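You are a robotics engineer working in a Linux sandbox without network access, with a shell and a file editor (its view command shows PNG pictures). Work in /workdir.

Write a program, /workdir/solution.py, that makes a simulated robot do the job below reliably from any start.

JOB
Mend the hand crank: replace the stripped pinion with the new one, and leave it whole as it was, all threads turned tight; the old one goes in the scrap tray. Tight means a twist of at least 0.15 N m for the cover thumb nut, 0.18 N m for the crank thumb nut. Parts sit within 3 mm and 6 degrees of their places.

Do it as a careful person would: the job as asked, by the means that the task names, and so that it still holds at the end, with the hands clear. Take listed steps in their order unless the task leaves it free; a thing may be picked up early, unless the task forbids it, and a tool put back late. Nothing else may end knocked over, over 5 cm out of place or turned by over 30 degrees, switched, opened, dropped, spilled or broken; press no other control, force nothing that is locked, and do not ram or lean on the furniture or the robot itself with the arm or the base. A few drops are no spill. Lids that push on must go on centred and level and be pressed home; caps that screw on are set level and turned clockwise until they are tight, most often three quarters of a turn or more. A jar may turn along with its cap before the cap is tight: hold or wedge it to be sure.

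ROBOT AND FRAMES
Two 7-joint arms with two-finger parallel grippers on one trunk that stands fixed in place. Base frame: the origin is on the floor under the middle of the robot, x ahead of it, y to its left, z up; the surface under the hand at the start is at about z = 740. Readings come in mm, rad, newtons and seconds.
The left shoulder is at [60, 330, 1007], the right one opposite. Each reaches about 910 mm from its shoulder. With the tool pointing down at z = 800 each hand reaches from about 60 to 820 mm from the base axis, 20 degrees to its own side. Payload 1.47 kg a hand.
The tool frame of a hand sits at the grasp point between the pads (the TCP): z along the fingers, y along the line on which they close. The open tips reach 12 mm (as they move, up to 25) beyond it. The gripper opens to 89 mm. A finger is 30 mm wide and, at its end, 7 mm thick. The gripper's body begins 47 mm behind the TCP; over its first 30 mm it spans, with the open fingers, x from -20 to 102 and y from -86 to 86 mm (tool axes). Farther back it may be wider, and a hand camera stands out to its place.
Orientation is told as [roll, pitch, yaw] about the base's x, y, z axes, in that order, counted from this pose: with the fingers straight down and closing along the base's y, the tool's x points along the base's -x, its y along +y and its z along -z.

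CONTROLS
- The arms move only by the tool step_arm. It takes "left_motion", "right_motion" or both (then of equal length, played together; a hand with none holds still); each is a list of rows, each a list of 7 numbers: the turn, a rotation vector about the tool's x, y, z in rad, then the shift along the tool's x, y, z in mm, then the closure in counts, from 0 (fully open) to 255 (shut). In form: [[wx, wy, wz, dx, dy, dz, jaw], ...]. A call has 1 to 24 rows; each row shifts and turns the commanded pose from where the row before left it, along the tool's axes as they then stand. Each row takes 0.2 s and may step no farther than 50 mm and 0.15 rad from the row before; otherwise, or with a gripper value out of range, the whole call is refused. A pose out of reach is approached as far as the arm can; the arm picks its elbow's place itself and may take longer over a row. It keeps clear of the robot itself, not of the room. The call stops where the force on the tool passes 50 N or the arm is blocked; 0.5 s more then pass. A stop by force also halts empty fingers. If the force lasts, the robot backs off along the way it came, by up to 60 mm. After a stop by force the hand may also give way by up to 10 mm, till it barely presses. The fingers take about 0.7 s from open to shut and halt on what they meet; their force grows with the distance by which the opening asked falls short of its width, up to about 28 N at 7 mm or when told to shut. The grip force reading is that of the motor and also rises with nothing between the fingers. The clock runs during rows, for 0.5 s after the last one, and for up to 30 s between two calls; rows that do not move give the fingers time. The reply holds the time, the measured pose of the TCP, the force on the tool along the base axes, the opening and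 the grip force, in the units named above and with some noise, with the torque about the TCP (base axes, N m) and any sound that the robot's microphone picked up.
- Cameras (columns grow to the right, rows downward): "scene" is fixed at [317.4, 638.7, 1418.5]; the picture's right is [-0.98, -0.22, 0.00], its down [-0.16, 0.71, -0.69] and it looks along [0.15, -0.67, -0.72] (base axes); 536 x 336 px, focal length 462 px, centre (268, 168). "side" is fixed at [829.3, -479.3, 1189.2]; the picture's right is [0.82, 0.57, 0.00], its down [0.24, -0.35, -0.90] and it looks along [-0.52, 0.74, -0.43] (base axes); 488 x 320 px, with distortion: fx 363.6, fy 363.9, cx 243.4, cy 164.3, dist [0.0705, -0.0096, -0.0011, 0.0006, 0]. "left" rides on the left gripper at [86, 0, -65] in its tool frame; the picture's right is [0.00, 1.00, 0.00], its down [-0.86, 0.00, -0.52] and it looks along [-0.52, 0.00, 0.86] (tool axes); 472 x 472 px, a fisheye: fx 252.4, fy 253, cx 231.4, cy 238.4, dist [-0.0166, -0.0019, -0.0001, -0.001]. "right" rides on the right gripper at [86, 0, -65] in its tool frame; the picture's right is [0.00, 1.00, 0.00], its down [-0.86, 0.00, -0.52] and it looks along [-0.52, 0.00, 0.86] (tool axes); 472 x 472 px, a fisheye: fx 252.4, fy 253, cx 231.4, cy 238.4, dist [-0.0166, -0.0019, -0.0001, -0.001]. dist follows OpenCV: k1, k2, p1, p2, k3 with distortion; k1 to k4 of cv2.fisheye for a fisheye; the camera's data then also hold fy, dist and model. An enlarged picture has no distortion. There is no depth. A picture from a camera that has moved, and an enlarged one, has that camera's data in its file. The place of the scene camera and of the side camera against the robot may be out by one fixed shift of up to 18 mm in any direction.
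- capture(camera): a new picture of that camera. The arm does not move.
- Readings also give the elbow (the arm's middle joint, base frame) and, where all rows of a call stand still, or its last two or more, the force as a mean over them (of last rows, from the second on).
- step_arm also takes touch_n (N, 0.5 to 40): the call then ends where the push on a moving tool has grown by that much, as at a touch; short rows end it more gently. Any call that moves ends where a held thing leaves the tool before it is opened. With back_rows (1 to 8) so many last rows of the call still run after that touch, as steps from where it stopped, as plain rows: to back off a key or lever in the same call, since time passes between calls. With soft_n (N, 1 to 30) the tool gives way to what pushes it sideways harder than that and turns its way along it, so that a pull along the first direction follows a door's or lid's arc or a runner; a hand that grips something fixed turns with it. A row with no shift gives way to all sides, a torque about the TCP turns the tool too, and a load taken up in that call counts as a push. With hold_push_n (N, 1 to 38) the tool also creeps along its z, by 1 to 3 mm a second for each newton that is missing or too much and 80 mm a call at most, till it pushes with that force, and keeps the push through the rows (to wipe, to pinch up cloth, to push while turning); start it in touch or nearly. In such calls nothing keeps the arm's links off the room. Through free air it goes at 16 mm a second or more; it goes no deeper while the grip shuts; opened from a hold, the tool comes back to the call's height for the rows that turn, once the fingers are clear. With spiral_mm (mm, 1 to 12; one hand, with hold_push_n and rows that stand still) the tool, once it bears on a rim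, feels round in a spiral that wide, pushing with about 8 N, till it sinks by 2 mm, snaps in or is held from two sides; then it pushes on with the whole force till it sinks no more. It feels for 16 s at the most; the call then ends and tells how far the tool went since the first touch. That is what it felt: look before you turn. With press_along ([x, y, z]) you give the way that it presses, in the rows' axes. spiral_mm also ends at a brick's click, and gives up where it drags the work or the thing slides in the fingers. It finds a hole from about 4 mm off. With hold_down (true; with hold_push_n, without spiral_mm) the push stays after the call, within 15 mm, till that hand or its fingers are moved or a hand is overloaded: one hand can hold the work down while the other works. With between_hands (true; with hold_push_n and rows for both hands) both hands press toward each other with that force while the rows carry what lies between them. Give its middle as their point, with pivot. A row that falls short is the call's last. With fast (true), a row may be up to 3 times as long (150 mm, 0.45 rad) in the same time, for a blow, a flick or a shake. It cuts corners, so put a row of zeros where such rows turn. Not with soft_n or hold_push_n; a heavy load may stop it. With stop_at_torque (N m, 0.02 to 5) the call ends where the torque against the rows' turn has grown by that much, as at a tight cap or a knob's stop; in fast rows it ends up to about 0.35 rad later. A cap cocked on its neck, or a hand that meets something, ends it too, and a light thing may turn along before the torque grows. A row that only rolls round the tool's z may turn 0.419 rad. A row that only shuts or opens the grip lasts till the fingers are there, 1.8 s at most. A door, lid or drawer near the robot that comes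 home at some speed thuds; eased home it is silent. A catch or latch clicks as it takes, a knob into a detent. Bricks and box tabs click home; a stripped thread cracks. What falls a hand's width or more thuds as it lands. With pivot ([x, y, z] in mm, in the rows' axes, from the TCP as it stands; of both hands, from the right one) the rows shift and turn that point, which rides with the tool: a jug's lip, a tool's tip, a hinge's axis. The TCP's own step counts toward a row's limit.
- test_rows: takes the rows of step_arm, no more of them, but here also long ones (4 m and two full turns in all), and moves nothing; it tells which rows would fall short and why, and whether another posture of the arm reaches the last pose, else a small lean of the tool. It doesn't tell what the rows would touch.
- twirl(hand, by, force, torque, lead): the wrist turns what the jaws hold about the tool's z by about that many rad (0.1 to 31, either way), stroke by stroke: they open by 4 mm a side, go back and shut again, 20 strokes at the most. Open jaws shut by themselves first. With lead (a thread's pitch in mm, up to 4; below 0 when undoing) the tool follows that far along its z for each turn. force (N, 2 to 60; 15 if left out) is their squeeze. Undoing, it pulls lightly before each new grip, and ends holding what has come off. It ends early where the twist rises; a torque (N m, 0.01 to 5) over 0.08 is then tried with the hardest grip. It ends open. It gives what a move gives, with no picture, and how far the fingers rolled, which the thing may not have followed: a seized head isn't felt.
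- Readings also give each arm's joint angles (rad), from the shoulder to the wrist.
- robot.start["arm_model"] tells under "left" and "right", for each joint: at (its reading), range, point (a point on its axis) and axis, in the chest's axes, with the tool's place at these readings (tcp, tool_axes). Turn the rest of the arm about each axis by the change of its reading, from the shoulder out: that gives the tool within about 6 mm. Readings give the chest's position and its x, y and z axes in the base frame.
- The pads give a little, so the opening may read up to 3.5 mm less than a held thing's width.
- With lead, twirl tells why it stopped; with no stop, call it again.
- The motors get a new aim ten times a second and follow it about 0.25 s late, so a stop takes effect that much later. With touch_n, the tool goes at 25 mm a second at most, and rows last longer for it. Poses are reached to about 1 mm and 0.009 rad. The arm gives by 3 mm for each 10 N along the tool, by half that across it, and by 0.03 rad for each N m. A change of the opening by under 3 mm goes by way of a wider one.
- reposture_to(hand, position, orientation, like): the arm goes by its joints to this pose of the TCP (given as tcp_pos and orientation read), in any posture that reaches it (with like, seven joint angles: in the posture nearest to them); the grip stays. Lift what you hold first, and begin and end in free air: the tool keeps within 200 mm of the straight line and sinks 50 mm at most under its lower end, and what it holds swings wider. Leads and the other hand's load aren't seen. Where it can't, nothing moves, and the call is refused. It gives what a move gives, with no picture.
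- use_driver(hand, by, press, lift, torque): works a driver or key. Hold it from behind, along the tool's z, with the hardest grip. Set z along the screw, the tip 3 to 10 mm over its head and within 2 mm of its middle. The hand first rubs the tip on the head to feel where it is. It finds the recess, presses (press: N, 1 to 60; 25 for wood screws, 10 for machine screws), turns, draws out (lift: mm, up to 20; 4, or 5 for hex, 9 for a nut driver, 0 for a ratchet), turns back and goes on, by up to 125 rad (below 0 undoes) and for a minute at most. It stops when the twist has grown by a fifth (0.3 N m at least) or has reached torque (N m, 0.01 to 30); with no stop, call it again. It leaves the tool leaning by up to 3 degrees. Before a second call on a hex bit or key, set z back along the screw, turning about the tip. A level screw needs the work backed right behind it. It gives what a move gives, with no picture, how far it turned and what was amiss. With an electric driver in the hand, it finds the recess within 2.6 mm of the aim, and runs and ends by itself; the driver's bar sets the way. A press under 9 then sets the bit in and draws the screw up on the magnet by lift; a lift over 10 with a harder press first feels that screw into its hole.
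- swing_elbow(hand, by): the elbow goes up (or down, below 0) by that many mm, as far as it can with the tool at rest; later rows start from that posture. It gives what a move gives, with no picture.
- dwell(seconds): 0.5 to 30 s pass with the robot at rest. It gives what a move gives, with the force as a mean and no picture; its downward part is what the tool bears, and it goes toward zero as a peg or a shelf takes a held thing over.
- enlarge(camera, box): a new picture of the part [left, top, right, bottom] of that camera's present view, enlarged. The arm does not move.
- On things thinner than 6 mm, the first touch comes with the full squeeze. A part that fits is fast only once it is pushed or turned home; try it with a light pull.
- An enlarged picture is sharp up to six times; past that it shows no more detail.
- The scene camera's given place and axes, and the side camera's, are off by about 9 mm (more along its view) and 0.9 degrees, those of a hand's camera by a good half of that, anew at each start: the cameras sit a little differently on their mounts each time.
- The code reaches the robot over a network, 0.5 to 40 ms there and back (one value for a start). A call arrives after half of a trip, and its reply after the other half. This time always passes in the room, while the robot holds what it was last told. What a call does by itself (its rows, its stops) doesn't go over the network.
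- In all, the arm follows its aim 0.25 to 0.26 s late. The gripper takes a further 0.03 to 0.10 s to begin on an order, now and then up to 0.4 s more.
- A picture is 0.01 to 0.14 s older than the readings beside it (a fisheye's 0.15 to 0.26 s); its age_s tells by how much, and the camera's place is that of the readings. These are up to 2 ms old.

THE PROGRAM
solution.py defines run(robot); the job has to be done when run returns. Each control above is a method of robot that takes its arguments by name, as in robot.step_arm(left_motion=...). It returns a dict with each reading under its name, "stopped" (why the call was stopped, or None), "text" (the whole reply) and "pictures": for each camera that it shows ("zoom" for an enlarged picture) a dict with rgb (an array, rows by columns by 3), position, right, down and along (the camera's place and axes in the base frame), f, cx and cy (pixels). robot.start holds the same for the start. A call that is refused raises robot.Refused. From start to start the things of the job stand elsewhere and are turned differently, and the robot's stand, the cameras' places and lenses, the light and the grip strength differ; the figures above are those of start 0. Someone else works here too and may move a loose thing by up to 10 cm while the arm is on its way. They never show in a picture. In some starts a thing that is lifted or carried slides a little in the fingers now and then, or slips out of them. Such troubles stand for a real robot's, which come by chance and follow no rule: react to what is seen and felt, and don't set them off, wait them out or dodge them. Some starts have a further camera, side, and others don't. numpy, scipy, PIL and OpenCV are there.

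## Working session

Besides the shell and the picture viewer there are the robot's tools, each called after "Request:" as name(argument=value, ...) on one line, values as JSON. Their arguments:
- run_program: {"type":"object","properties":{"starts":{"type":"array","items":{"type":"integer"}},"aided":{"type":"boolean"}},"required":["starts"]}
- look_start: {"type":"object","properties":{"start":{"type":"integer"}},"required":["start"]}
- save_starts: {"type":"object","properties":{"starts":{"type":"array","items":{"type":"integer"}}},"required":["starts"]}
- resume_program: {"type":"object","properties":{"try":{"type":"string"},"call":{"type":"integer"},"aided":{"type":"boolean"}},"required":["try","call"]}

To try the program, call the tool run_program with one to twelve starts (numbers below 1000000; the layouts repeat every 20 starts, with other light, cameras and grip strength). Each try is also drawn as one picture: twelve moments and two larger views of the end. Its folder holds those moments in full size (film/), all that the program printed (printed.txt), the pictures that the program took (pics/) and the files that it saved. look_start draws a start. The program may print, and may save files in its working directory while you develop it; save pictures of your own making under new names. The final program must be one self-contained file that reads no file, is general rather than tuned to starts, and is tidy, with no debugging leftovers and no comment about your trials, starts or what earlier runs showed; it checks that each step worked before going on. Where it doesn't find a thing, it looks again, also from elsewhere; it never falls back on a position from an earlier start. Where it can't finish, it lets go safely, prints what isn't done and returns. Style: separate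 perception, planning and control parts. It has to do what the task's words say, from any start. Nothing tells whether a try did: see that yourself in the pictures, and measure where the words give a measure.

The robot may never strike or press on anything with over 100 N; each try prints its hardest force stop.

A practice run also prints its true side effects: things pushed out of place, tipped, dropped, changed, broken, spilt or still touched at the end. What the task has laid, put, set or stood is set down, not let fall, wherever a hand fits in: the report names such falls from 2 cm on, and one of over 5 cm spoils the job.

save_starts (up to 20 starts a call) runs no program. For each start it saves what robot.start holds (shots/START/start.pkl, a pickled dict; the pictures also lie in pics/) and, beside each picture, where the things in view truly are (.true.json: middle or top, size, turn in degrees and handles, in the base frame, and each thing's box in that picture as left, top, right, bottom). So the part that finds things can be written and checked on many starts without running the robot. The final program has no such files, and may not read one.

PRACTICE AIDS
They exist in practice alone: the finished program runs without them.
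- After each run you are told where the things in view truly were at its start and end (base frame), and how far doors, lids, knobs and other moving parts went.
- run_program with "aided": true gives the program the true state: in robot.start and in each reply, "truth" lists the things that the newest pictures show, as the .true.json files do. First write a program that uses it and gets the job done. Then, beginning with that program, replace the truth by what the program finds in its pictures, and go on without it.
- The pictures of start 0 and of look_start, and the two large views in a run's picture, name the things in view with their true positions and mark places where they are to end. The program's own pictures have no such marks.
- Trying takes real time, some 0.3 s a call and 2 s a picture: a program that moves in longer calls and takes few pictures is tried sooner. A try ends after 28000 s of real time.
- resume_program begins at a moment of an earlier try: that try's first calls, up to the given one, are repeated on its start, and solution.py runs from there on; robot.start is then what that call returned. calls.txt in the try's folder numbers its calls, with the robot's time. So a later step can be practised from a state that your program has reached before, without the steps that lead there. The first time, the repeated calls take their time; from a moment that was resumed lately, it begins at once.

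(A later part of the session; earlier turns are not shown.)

View /workdir/v/a.png

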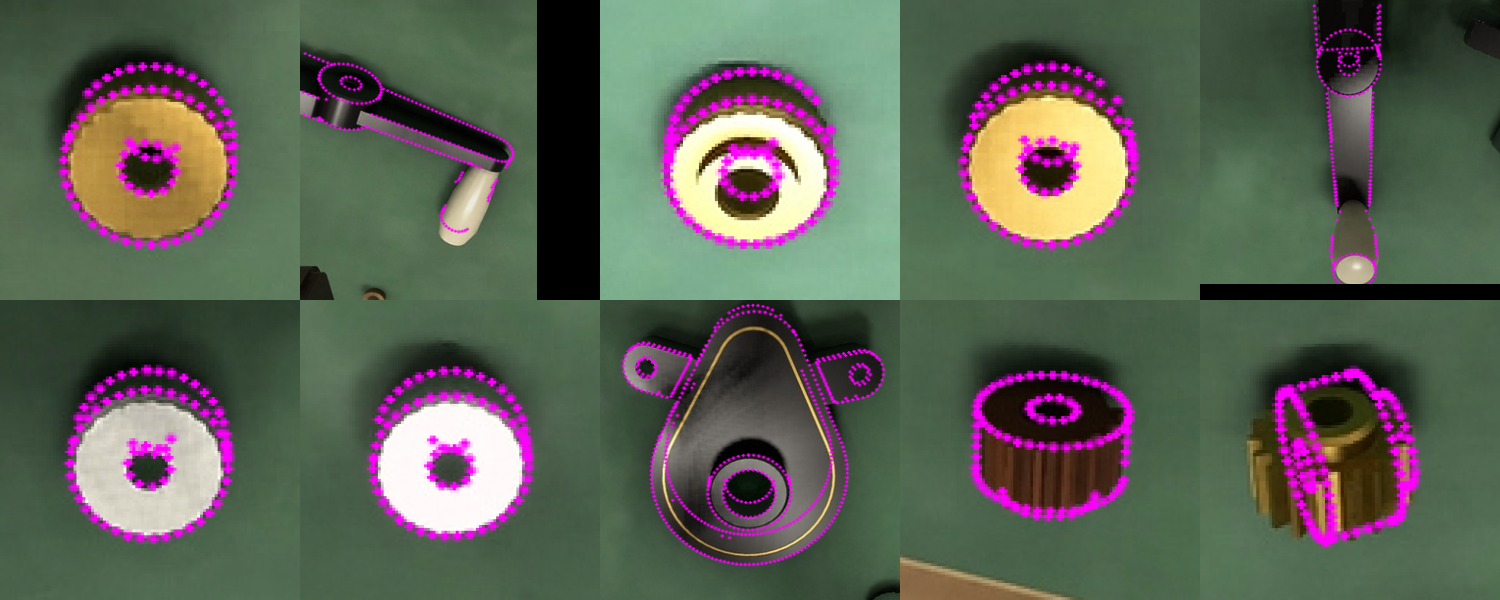

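```bash
cd /workdir; ls; cat build.sh; cat cfg.json; wc -l src/* src_v1/* hooks.py dev.py tum.py t7.py
```

```text
arm.py
base.py
build.sh
cal.pkl
cal17.pkl
cfg.json
collect1.py
collect2.py
dev.py
e1.py
e2.py
exp.py
exp1.py
f1.py
f2.py
fitm.py
hooks.py
lg.sh
mont.py
pics
prm.pkl
prm1.pkl
prog.py
runs
shots
show.sh
solution.py
src
src_v1
start0
sum.py
sv.py
t1.py
t2.py
t3.py
t4.py
t5.py
t6.py
t7.py
t8.py
tum.py
v
#!/bin/bash
cd /workdir; cat src/p*.py > solution.py; [ "$1" = final ] || cat hooks.py >> solution.py; python3 -c "import solution" && wc -l solution.py
{"last":1,"exp":"exp1.py"}
    72 src/p1_head.py
   232 src/p2_model.py
   327 src/p3_vision.py
   171 src/p4_plan.py
   184 src/p5_hand.py
   439 src/p6_work.py
    71 src_v1/p1_head.py
   174 src_v1/p2_model.py
   321 src_v1/p3_vision.py
   171 src_v1/p4_plan.py
   184 src_v1/p5_hand.py
   439 src_v1/p6_work.py
    99 hooks.py
    51 dev.py
    58 tum.py
    16 t7.py
  3009 total
```

```bash
cd /workdir; cat src/p1* src/p2*
```

```text
"""Mend the hand crank: take it apart, swap the pinion and put it together again.

Lengths are in mm and angles in rad. A pose is a 4 x 4 matrix in the base frame.
"""
from dataclasses import dataclass, field, replace
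from functools import partial, reduce

import cv2
import numpy as np
from scipy.ndimage import binary_erosion
from scipy.optimize import least_squares
from scipy.spatial import cKDTree
from scipy.spatial.transform import Rotation


class Failure(Exception):
    """A step could not be done."""


# ================================================================ geometry

def wrap(angle, period=2 * np.pi):
    return (angle + period / 2) % period - period / 2


def heading(angle):
    return np.array([np.cos(angle), np.sin(angle), 0.0])


def frame(position, axes=np.eye(3)):
    pose = np.eye(4)
    pose[:3, :3], pose[:3, 3] = axes, position
    return pose


def upright(position, yaw=0.0):
    return frame(position, Rotation.from_euler("z", yaw).as_matrix())


def twist(motion):
    """The pose made of a shift (first three numbers) and a rotation vector."""
    return frame(motion[:3], Rotation.from_rotvec(motion[3:]).as_matrix())


def apply(pose, points):
    return np.asarray(points, float) @ pose[:3, :3].T + pose[:3, 3]


def yaw_of(pose):
    return np.arctan2(pose[1, 0], pose[0, 0])


def levelled(pose):
    return upright(pose[:3, 3], yaw_of(pose))


def raised(pose, by):
    return frame([0, 0, by]) @ pose


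def tilt_of(pose):
    return np.arccos(np.clip(pose[2, 2], -1, 1))


def at_height(point, z):
    return np.array([point[0], point[1], z], float)


def distance(a, b):
    """The distance between two points, seen from above."""
    return float(np.hypot(a[0] - b[0], a[1] - b[1]))


# ================================================================ the things

OPENINGS = (0, 18.5, 26, 36.9, 54, 88.7)


def closure(opening):
    return float(np.interp(opening, OPENINGS, (255, 200, 180, 150, 100, 0)))


def tip_reach(opening):
    """How far the fingertips reach beyond the TCP."""
    return float(np.interp(opening, OPENINGS, (24.3, 25.4, 25.1, 24.5, 22.2, 12.5)))


@dataclass
class Edges:
    """Points along a thing's edges. Those with a wall are seen only from the side that it faces."""
    points: np.ndarray
    tangents: np.ndarray
    walls: np.ndarray
    lines: np.ndarray
    weights: np.ndarray

    def __add__(self, other):
        return Edges(*(np.concatenate(pair) for pair in zip(vars(self).values(), vars(other).values())))

    def where(self, test):
        keep = test(*self.points.T)
        return Edges(*(values[keep] for values in vars(self).values()))

    def moved(self, pose):
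        axes = pose[:3, :3].T
        return Edges(apply(pose, self.points), self.tangents @ axes, self.walls @ axes, self.lines, self.weights)

    def paired(self):
        """These edges and their mirror image across the x axis."""
        return self + self.moved(np.diag([1.0, -1, 1, 1]))

    def facing(self, pose, eye):
        sight = apply(np.linalg.inv(pose), eye) - self.points
        sight /= np.linalg.norm(sight, axis=1, keepdims=True)
        return ~self.walls.any(axis=1) | ((self.walls * sight).sum(axis=1) > 0.1)


def trace(corners, z, spacing=2.0, wall=False, line=False, weight=1.0):
    """Edges along a chain of corners at height z; with wall, they are seen only from its right."""
    corners = np.asarray(corners, float)
    lengths = np.r_[0, np.cumsum(np.linalg.norm(np.diff(corners, axis=0), axis=1))]
    count = max(round(lengths[-1] / spacing), 1)
    places = (np.arange(count) + 0.5) * lengths[-1] / count

    def at(s):
        return np.column_stack([np.interp(s, lengths, c) for c in corners.T] + [np.full(count, float(z))])

    tangents = at(places + 0.01) - at(places - 0.01)
    tangents /= np.linalg.norm(tangents, axis=1, keepdims=True)
    return Edges(at(places), tangents, wall * np.cross(tangents, [0, 0, 1]), np.full(count, line),
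                 np.full(count, weight))


def arc(radius, x=0.0, y=0.0, first=0.0, last=360.0):
    angles = np.radians(np.linspace(first, last, 121))
    return np.column_stack([x + radius * np.cos(angles), y + radius * np.sin(angles)])


def box(x0, x1, y0, y1):
    return np.array([[x0, y0], [x1, y0], [x1, y1], [x0, y1], [x0, y0]], float)


def circle(radius, z, x=0.0, y=0.0, **kind):
    return trace(arc(radius, x, y), z, min(0.3 * radius, 1.5), **kind)


def casing(inset=0.0):
    """The outline that the cover and the casting under it share, without the ears."""
    corners = np.vstack([arc(18.9 - inset, 48, 0, -61.4, 61.4), arc(41.9 - inset, 0, 0, 61.4, 298.6)])
    return np.vstack([corners, corners[:1]])


EAR = np.vstack([[50.4, 23.5], arc(8.5, 46, 41, -13.7, 166.3), [35.1, 32.3]])


def casing_edges(z):
    return trace(casing(), z).where(lambda x, y, _: (x < 30) | (x > 52)) + trace(EAR, z).paired()


def pinion_edges():
    corners = [[10.65, -1.16], [13.3, -0.6], [13.3, 0.6], [10.65, 1.16], [10.4, 2.55]]
    tooth = reduce(Edges.__add__, (trace(corners[k:k + 2], 12, 3.0) for k in range(4)))
    teeth = reduce(Edges.__add__, (tooth.moved(upright([0, 0, 0], k * np.pi / 9)) for k in range(18)))
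    return teeth + circle(7, 16) + circle(4, 16) + circle(8.05, 15.1, wall=True)


def nut_edges(radius, bore):
    return (circle(radius - 0.87, 14) + circle(bore, 14, weight=2.0)
            + circle(radius, 12.8, wall=True) + circle(radius, 4.8, wall=True))


class Solid:
    """A thing made of upright slabs, less some hollows; each is an outline and two heights."""

    def __init__(self, slabs, hollows=()):
        corners = np.vstack([outline for outline, _, _ in slabs])
        self.low = np.floor(np.r_[corners.min(axis=0), 0]) - 2
        high = np.r_[corners.max(axis=0), max(top for _, _, top in slabs)] + 3
        filled = np.zeros((high - self.low).astype(int)[::-1], np.uint8)
        for fill, (outline, bottom, top) in [(1, slab) for slab in slabs] + [(0, hollow) for hollow in hollows]:
            for layer in filled[bottom + 2:top + 2]:
                cv2.fillPoly(layer, [np.round((outline - self.low[:2] - 0.5) * 16).astype(np.int32)], fill, shift=4)
        self.core = binary_erosion(filled).T
        self.walls = [(trace(outline, bottom, wall=True), top - bottom) for outline, bottom, top in slabs]
        self.rims = reduce(Edges.__add__, (self._rim(outline, z, side) for outline, *heights in (*slabs, *hollows)
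                                           for z, side in zip(heights, (-1, 1))))
        surface = np.argwhere((filled.T > 0) & ~self.core) + self.low + 0.5
        self.skin = surface[np.unique(surface // 5, axis=0, return_index=True)[1]]
        self.skin = np.vstack([self.skin, self.rims.points[::2]])
        self.middle = (self.skin.min(axis=0) + self.skin.max(axis=0)) / 2
        self.radius = np.hypot(*self.skin[:, :2].T).max()

    def _rim(self, outline, z, side):
        rim = trace(outline, z, wall=True)
        sharp = ~self.contains(rim.points - 3.5 * rim.walls + [0, 0, 2 * side])
        return replace(rim, walls=0 * rim.walls).where(lambda *_: sharp)

    def contains(self, points):
        cells = np.clip(points - self.low, 0, np.array(self.core.shape) - 1).astype(int)
        return self.core[cells[..., 0], cells[..., 1], cells[..., 2]]

    def hides(self, points, eye):
        sight = eye - points
        sight /= np.linalg.norm(sight, axis=1, keepdims=True)
        return self.contains(points + np.geomspace(1, 100, 28)[:, None, None] * sight).any(axis=0)

    def contour(self, eye):
        """The rims and the outline that an eye at this point sees."""
        edges = self.rims
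        for wall, height in self.walls:
            facing = ((eye - wall.points) * wall.walls).sum(axis=1) > 0
            turning = facing != np.roll(facing, 1)
            for foot in (wall.points + np.roll(wall.points, 1, axis=0))[turning] / 2:
                edges += trace([[0, 0], [height, 0]], 0).moved(twist([*foot, 0, -np.pi / 2, 0]))
        return edges.where(lambda *_: ~self.hides(edges.points, eye))


def nut_solid(radius, collar, bore):
    return Solid([(arc(radius), 4, 14), (arc(collar), 0, 4)], [(arc(bore), 0, 14)])


def ears(bottom, top):
    return [(np.vstack([EAR, EAR[:1]]), bottom, top), (np.vstack([EAR, EAR[:1]])[::-1] * [1, -1], bottom, top)]


def across(centre, width, step=180.0, first=0.0):
    """Level grips through a point of a part, every so many degrees: their frames (closing along y) and width."""
    return [(upright(centre, np.radians(angle)), width) for angle in np.arange(first, first + 360, step)]


@dataclass(eq=False)
class Shape:
    """A kind of part. Its origin is at the foot of its bore, and x points from the axle to the pinion."""
    edges: Edges  # the exact ones, seen from above
    solid: Solid
    grips: list  # for taking it however it lies
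    grip: np.ndarray  # the hand's pose for working with it
    width: float  # between the fingers, in that grip
    period: float  # the turn after which it fits again, 0 if it is round
    entry: float  # how far over its seat it begins to slide on
    lead: float = 0.0  # of its thread
    torque: float = 0.0  # at which it is tight
    stance: np.ndarray = field(default_factory=lambda: np.eye(4))  # how it rests on the mat

    @property
    def small(self):
        return self.solid.radius < 20


STUDS = (upright([46, 41, 0]), upright([46, -41, 0]))

CRANK_NUT = Shape(nut_edges(13.2, 4.27), nut_solid(13.2, 7.6, 4.3), across([0, 0, 9], 26.7, 15),
                  grip=upright([0, 0, 28]), width=26.7, period=0, entry=12, lead=1.25, torque=0.18)
COVER_NUT = Shape(nut_edges(12.21, 3.28), nut_solid(12.2, 6.8, 3.3), across([0, 0, 9], 24.7, 15),
                  grip=upright([0, 0, 28]), width=24.7, period=0, entry=11, lead=1.0, torque=0.15)
PINION = Shape(pinion_edges(), Solid([(arc(12.6), 0, 12), (arc(8), 12, 16)], [(arc(4), 0, 16)]),
               across([0, 0, 6], 23.8, 15),
               grip=upright([5, 0, 28]), width=23.8, period=np.pi / 9, entry=16)
COVER = Shape(trace(casing(5.45), 23.3, line=True, weight=2.0) + casing_edges(23)
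              + circle(3.5, 23, 46, 41).paired() + circle(10.75, 34),
              Solid([(casing(), 0, 23), (arc(17), 23, 34), *ears(19, 23)],
                    [(casing(3), 0, 20), (arc(10.75), 20, 34), (arc(3.5, 46, 41), 19, 23), (arc(3.5, 46, -41), 19, 23)]),
              across([0, 0, 29], 34.0, 15) + across([0, 0, 12], 83.8)
              + across([46, 41, 21], 17.0, first=76.3) + across([46, -41, 21], 17.0, first=-76.3),
              grip=upright([0, 0, 49.5]), width=34.0, period=2 * np.pi, entry=36)
CRANK_ARM = Shape(trace([[11, -11.9], [31.9, -11.9], [31.9, 11.9], [11, 11.9]], 16, 1.5)
                  + trace([[31.9, -10], [31.9, 10]], 5, 1.5, wall=True) + circle(12, 16) + circle(4.25, 16)
                  + trace([[-14, 9.56], [-60, 8.3]], 12).paired() + circle(8, 61.2, -71.9)
                  + trace(arc(6.24, -71.9, 0, -80, 80), 12.8, 1.0, wall=True),
                  Solid([(arc(13), 0, 16), (box(6, 32, -12.6, 12.6), 4, 16),
                         (np.vstack([[-6, -10.2], [-6, 10.2], arc(8.4, -72, 0, 90, 270), [-6, -10.2]]), 4, 12),
                         *((arc(radius, -72), bottom, top) for radius, bottom, top in
                           ((6.8, 12, 20), (8, 20, 28), (9.2, 28, 36), (10, 36, 54), (8.8, 54, 62)))],
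                        [(arc(4.25), 0, 16)]),
                  across([12, 0, 9], 26.0) + across([-30, 0, 8], 19.0) + across([-72, 0, 44], 20.0, 15),
                  grip=upright([12, 0, 28]), width=26.0, period=2 * np.pi, entry=28,
                  stance=twist([0, 0, 0.8, 0, -0.075, 0]))

PLATE_EDGES = trace(box(-43.7, 83.7, -49.8, 49.8), 15.2, 3.0).where(lambda x, y, z: (x > -43) | (abs(y) > 25))
AXLE_EDGES = circle(3, 88)
STUD_EDGES = circle(2, 58, 46, 41).paired()
HUB_EDGES = circle(8.8, 60)
PIN_EDGES = circle(2.45, 42, 48) + circle(7.05, 26, 48).where(lambda x, y, z: x > 44)
GEARBOX_EDGES = casing_edges(24).where(lambda x, y, z: x > -5) + circle(30.9, 36)
BODY = Solid([(box(-44, 84, -50, 50), 0, 16), (box(-83, -40, -15, 15), 16, 24), (casing(), 16, 24), *ears(16, 24),
              (arc(37), 26, 36), (arc(9.5), 24, 60), (arc(4), 60, 88), (arc(7, 48), 24, 26), (arc(3.5, 48), 26, 42),
              *((arc(radius, 46, y), 24, top) for radius, top in ((4.5, 43), (3, 58)) for y in (41, -41))])
TRAY = Solid([(box(-55, 55, -40, 40), 0, 22)], [(box(-52, 52, -37, 37), 4, 22)])
TRAY_SIZE = np.array([110.0, 80.0, 22.0])
TRAY_FLOOR = 4.0


@dataclass(eq=False)
class Part:
    """A part, its seat in the body's frame, and its pose where it lies loose."""
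    name: str
    shape: Shape
    seat: np.ndarray
    loose: np.ndarray = None
    held: bool = False

    @property
    def seated(self):
        return self.loose is None and not self.held
```

```bash
cd /workdir; cat src/p3*
```

```text
# ================================================================ perception

def camera_pose(picture):
    axes = np.column_stack([picture["right"], picture["down"], picture["along"]])
    return frame(picture["position"], Rotation.from_matrix(axes).as_matrix())


def project(lens, camera, points):
    """The pixels at which a camera with this lens and pose shows some points."""
    local = apply(np.linalg.inv(camera), points)
    if lens.get("model") == "fisheye":
        radius = np.hypot(local[..., 0], local[..., 1]) + 1e-9
        angle = np.minimum(np.arctan2(radius, local[..., 2]), 1.4)
        scale = angle * np.polyval([*lens["dist"][::-1], 1], angle ** 2) / radius
    else:
        scale = 1 / np.maximum(local[..., 2], 1)
    return local[..., :2] * scale[..., None] * [lens["f"], lens.get("fy", lens["f"])] + [lens["cx"], lens["cy"]]


def behind_hand(hand, opening, eye, points):
    """Which points the gripper hides from its own camera."""
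    to_hand = np.linalg.inv(hand)
    eye, local = apply(to_hand, eye), apply(to_hand, points)
    hidden = np.zeros(local.shape[:-1], bool)
    for x in (16, 0, -16):
        share = (eye[0] - x) / np.maximum(eye[0] - local[..., 0], 1e-6)
        crossing = eye + share[..., None] * (local - eye)
        aside = np.abs(crossing[..., 1]) - opening / 2
        above = crossing[..., 2] + tip_reach(opening) + 2
        finger = (aside > -0.5) & (aside < 11 + 0.6 * above) & (above > 0)
        hidden |= (share < 1) & (finger | (above > 65))
    return hidden


class View:
    """A picture and the pose of its camera; mount is the error of that camera's given place."""

    def __init__(self, picture, mount, hand, opening):
        self.picture, self.mount, self.hand, self.opening = picture, mount, hand, opening
        self.given = camera_pose(picture)
        self.tones = {0: np.log(np.asarray(picture["rgb"], np.float32) + 20)}
        self.open = np.ones(self.tones[0].shape[:2], np.uint8)

    @property
    def camera(self):
        return self.given @ self.mount

    def project(self, points):
        return project(self.picture, self.camera, points)

    def block(self, points):
        """Leave out the part of the picture that a thing with these corners fills."""
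        cv2.fillConvexPoly(self.open, cv2.convexHull(self.project(points).astype(np.int32)), 0)

    def shows(self, points, margin=3):
        """Which points lie in the picture and are not behind the hand or its load."""
        pixels = self.project(points)
        size = np.array(self.open.shape[::-1])
        shown = np.all((pixels > margin) & (pixels < size - margin), axis=-1)
        if self.picture.get("model") == "fisheye":
            shown &= np.linalg.norm(pixels - size / 2, axis=-1) < 0.53 * size[0]
        cells = np.clip(pixels, 0, size - 1).astype(int)
        hidden = behind_hand(self.hand, self.opening, self.camera[:3, 3], points)
        return shown & ~hidden & (self.open[cells[..., 1], cells[..., 0]] > 0)

    def sample(self, pixels, blur=0.0):
        blur = round(blur, 1)
        if blur not in self.tones:
            self.tones[blur] = cv2.GaussianBlur(self.tones[0], (0, 0), blur)
        return cv2.remap(self.tones[blur], (pixels - 0.5).astype(np.float32), None, cv2.INTER_LINEAR,
                         borderMode=cv2.BORDER_REPLICATE)

    def pixel_size(self, point):
        """How many mm a pixel spans at that point."""
        return np.linalg.norm(point - self.camera[:3, 3]) / self.picture["f"]

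    def plan(self, grid):
        """The picture spread on a level grid of points, and which of them it shows."""
        middle = grid[len(grid) // 2, grid.shape[1] // 2]
        blur = 0.4 * abs(grid[0, 1, 0] - grid[0, 0, 0]) / self.pixel_size(middle)
        return self.sample(self.project(grid), max(blur, 0.5)), self.shows(grid)


def level_grid(middle, half, cell):
    steps = np.arange(-half, half + 1) * cell
    x, y = np.meshgrid(middle[0] + steps, middle[1] + steps)
    return np.stack([x, y, np.full_like(x, middle[2])], axis=-1)


def edge_field(view, grid):
    """Edge directions on a level grid as complex numbers of twice their angle, of size up to 1."""
    tone, shown = view.plan(grid)
    across, along = (cv2.Sobel(tone, cv2.CV_32F, *order) / 8 for order in ((1, 0), (0, 1)))
    slope = across + 1j * along
    edges = (slope ** 2).sum(axis=-1) / ((np.abs(slope) ** 2).sum(axis=-1) + 0.06 ** 2) * shown
    return cv2.GaussianBlur(edges.real, (0, 0), 0.7) + 1j * cv2.GaussianBlur(edges.imag, (0, 0), 0.7)


def search(view, edges, guess, reach, yaws=(0.0,), cell=1.0):
    """The level pose within reach of the guess, turned by one of the yaws, whose edges fit best."""
    span = int(np.ceil(reach / cell))
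    half = span + int(np.hypot(*edges.points[:, :2].T).max() / cell) + 2
    origin = guess[:3, 3]
    levels = np.round(edges.points[:, 2] / cell)
    fields = {level: edge_field(view, level_grid(origin + [0, 0, level * cell], half, cell))
              for level in np.unique(levels)}
    best_score, best = -np.inf, guess
    for turn in yaws:
        pose = upright(origin, yaw_of(guess) + turn)
        facing = edges.facing(pose, view.camera[:3, 3])
        cells = np.round((apply(pose, edges.points) - origin)[:, :2] / cell).astype(int) + half - span
        tangents = edges.tangents @ pose[:3, :3].T
        expected = -(tangents[:, 0] - 1j * tangents[:, 1]) ** 2 * edges.weights
        score = np.zeros((2 * span + 1, 2 * span + 1))
        for i in np.flatnonzero(facing):
            column, row = cells[i]
            score += (fields[levels[i]][row:row + 2 * span + 1, column:column + 2 * span + 1] * expected[i]).real
        score /= edges.weights[facing].sum()
        row, column = np.unravel_index(score.argmax(), score.shape)
        if score[row, column] > best_score:
            best_score = score[row, column]
            best = upright(origin + [(column - span) * cell, (row - span) * cell, 0], yaw_of(pose))
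    return best, best_score


@dataclass
class Matches:
    """Points of a model with the picture's edges that were found across them."""
    points: np.ndarray
    pixels: np.ndarray
    normals: np.ndarray
    weights: np.ndarray
    pixel_size: float
    sought: float

    def misses(self, view, pose):
        offsets = view.project(apply(pose, self.points)) - self.pixels
        return (offsets * self.normals).sum(axis=1) * self.pixel_size

    def share(self, view, pose, tolerance=0.3):
        """The share of the visible model edges that lie on an edge of the picture."""
        close = np.abs(self.misses(view, pose)) < max(tolerance, self.pixel_size)
        return float(self.weights[close].sum() / self.sought)


def match_edges(view, edges, pose, reach):
    """For each visible model point the strongest edge, or gold line, within reach across it."""
    points = apply(pose, edges.points)
    used = edges.facing(pose, view.camera[:3, 3]) & view.shows(points)
    if used.sum() < 12:
        return None
    size = view.pixel_size(points[used].mean(axis=0))
    pixels = view.project(points[used])
    along = view.project(points[used] + 0.2 * edges.tangents[used] @ pose[:3, :3].T) - pixels
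    along /= np.linalg.norm(along, axis=1, keepdims=True) + 1e-9
    normals = along[:, ::-1] * [1, -1]
    width = int(np.clip(round(0.9 / size / 0.5), 3, 30))
    count = int(np.ceil(max(reach / size, 1.5) / 0.5))
    steps = np.arange(-count - width, count + width + 1) * 0.5
    line = pixels[:, None] + steps[:, None] * normals[:, None]
    blur = max(0.7, 0.06 / size)
    profile = sum(view.sample(line + k * blur * along[:, None], blur) for k in (-1.5, 0, 1.5)) / 3
    inner = slice(width, -width)
    step = np.linalg.norm(np.roll(profile, -2, 1) - np.roll(profile, 2, 1), axis=-1)[:, inner] * blur
    gold = profile[..., 0] - 0.5 * profile[..., 2]
    gold = cv2.blur(gold, (width // 2 * 2 + 1, 1))
    ridge = (gold - np.maximum(np.roll(gold, width, 1), np.roll(gold, -width, 1)))[:, inner]
    strength = np.where(edges.lines[used, None], 2 * ridge, step)
    peaks = np.zeros_like(strength, bool)
    peaks[:, 1:-1] = (strength[:, 1:-1] >= strength[:, :-2]) & (strength[:, 1:-1] > strength[:, 2:])
    nearness = np.exp(-0.5 * (steps[inner] / steps[inner][-1]) ** 2)
    merit = np.where(peaks & (strength > 0.05), strength / (strength + 0.3) * nearness, 0)
    rows = np.flatnonzero(merit.max(axis=1) > 0)
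    if len(rows) < 10:
        return None
    index = merit[rows].argmax(axis=1)
    before, peak, after = (strength[rows, index + k] for k in (-1, 0, 1))
    offset = steps[inner][index] + 0.25 * (after - before) / (2 * peak - before - after)
    return Matches(edges.points[used][rows], pixels[rows] + offset[:, None] * normals[rows], normals[rows],
                   edges.weights[used][rows], size, edges.weights[used].sum())


X, Y, Z, ROLL, PITCH, YAW = range(6)


def adjust(found, pose, free, pivot, reach):
    """The pose, moved by the free motions about a pivot, that best fits some views and their matches."""
    free = list(free)
    unit = np.array([1, 1, 1, 0.02, 0.02, 0.02])[free]

    def moved(values):
        motion = np.zeros(6)
        motion[free] = values * unit
        return pivot @ twist(motion) @ np.linalg.inv(pivot) @ pose

    def misses(values):
        trial = moved(values)
        return np.concatenate([m.misses(view, trial) * np.sqrt(m.weights) for view, m in found] + [0.03 * values])

    return moved(least_squares(misses, np.zeros(len(free)), loss="cauchy", f_scale=reach / 4, max_nfev=25).x)


def refine(view, edges, pose, free, axes=np.eye(3), reaches=(1.6, 0.8, 0.5)):
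    """Fit a pose to the picture's edges by the free motions along some axes.

    Gives the pose and the share of the model's edges that the picture confirms.
    """
    for reach in reaches:
        matches = match_edges(view, edges, pose, reach)
        if matches is None:
            return pose, 0.0
        pose = adjust([(view, matches)], pose, free, frame(pose[:3, 3], axes), reach)
    return pose, matches.share(view, pose)


def fit_lying(view, shape, guess, reach, turn):
    """The level pose, within reach and turn of a guess, of a part that rests on something, and its share."""
    edges = shape.edges.moved(shape.stance)
    turn, step = min(turn, shape.period / 2), min(1.2 / shape.solid.radius, shape.period / 10 or 1.0)
    yaws = np.arange(-(turn // step), turn // step + 1) * step
    pose = search(view, edges, guess, reach, yaws, cell=0.5 if shape.small else 1.0)[0]
    return refine(view, edges, pose, (X, Y, YAW) if shape.period else (X, Y))


def fit_gripped(view, shape, guess):
    """The pose of a part between the fingers, where it may have slid and tipped, and its share."""
    free = (X, Y, Z, PITCH, YAW) if shape.period else (X, Y, Z, PITCH)
    fit = partial(refine, view, shape.edges, free=free, axes=view.hand[:3, :3], reaches=(2.0, 1.2, 0.6, 0.4))
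    best = fit(guess)
    for rise, pitch in ((0, 0), (-4, 0), (4, 0), (-8, 0), (-2, 0.2), (-2, -0.2), (-4, 0.45), (-4, -0.45)):
        if best[1] > 0.72:
            break
        tipped = view.hand @ twist([0, 0, 0, 0, pitch, 0]) @ np.linalg.inv(view.hand) @ guess
        lean = frame([0, 0, 0], levelled(guess)[:3, :3].T @ tipped[:3, :3])
        start = search(view, shape.edges.moved(lean), raised(levelled(guess), rise), 9, cell=0.7)[0]
        best = max(best, fit(start @ lean), key=lambda found: found[1])
    return best


def calibrate(views, poses, edges):
    """The camera's mounting error and the pose of a thing that was fitted in each of the views."""
    mount = np.eye(4)
    pose = upright(np.mean([p[:3, 3] for p in poses], axis=0), yaw_of(poses[0]))
    unit = np.array([1, 1, 1, 0.005, 0.005, 0.005, 1, 1, 1, 0.02])
    for reach in (0.8, 0.8, 0.5):
        found = [(view, match_edges(view, edges, p, reach)) for view, p in zip(views, poses)]
        found = [(view, matches) for view, matches in found if matches]

        def moved(values):
            values = values * unit
            return mount @ twist(values[:6]), upright(pose[:3, 3] + values[6:9], yaw_of(pose) + values[9])

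        def misses(values):
            trial_mount, trial_pose = moved(values)
            for view in views:
                view.mount = trial_mount
            return np.concatenate([m.misses(view, trial_pose) for view, m in found] + [0.02 * values])

        start = least_squares(misses, np.zeros(10)).x
        values = least_squares(misses, start, loss="cauchy", f_scale=0.2).x
        misses(values)
        mount, pose = moved(values)
        poses = [pose] * len(views)
    return mount, pose, float(np.mean([m.share(view, pose) for view, m in found]))


@dataclass
class Blob:
    """A patch that is not the mat's colour."""
    pose: np.ndarray
    size: np.ndarray
    area: float
    red: float
    points: np.ndarray


class Chart:
    """What some views show on a level square: the mat, told by its colour, and the things on it."""
    CELL = 2.0

    def __init__(self, views, middle, reach, colour=None):
        self.grid = level_grid(middle, int(reach / self.CELL), self.CELL)
        tones, shown = map(np.array, zip(*(view.plan(self.grid) for view in views)))
        hues = tones[..., ::2] - tones[..., 1:2]
        if colour is None:
            green = shown & (hues.max(axis=-1) < -0.05)
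            if green.sum() < 5000:
                raise Failure("no mat is in sight")
            colour = np.median(hues[green], axis=0)
        hues = hues - colour
        self.colour = colour
        self.seen = shown.any(axis=0)
        self.bare = (shown & (np.linalg.norm(hues, axis=-1) < 0.13)).any(axis=0)
        self.red = (shown & (hues[..., 0] > 0.5) & (hues[..., 1] > 0.05)).any(axis=0) & ~self.bare

    def mat(self):
        """The lowest and the highest x and y of the mat."""
        bare = cv2.morphologyEx(self.bare.astype(np.uint8), cv2.MORPH_OPEN, np.ones((5, 5), np.uint8))
        labels, stats = cv2.connectedComponentsWithStats(bare)[1:3]
        points = self.grid[labels == 1 + stats[1:, cv2.CC_STAT_AREA].argmax()][:, :2]
        return np.percentile(points, 0.5, axis=0) - 2, np.percentile(points, 99.5, axis=0) + 2

    def blobs(self, mask):
        """The patches of a mask, largest first."""
        mask = cv2.morphologyEx(mask.astype(np.uint8), cv2.MORPH_OPEN, np.ones((3, 3), np.uint8))
        count, labels = cv2.connectedComponents(mask)
        found = []
        for patch in (labels == label for label in range(1, count)):
            points = self.grid[patch]
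            middle, size, angle = cv2.minAreaRect(points[:, :2].astype(np.float32))
            pose = upright([*middle, points[0, 2]], np.radians(angle + 90 * (size[1] > size[0])))
            found.append(Blob(pose, np.sort(size)[::-1] + self.CELL, patch.sum() * self.CELL ** 2,
                              self.red[patch].mean(), points))
        return sorted(found, key=lambda blob: -blob.area)

    def things(self, low, high):
        """The patches between two corners that are neither mat nor red."""
        inside = np.all((self.grid[..., :2] > low) & (self.grid[..., :2] < high), axis=-1)
        red = cv2.dilate(self.red.astype(np.uint8), np.ones((3, 3), np.uint8)) > 0
        return self.blobs(inside & self.seen & ~self.bare & ~red)

    def trays(self, low, high):
        """The red patches of the tray's size near the mat."""
        red = cv2.morphologyEx(self.red.astype(np.uint8), cv2.MORPH_CLOSE, np.ones((7, 7), np.uint8))
        return [blob for blob in self.blobs(red) if np.all(np.abs(blob.size - TRAY_SIZE[:2]) < 22)
                and np.all((blob.pose[:2, 3] > low - 40) & (blob.pose[:2, 3] < high + 40))]
```

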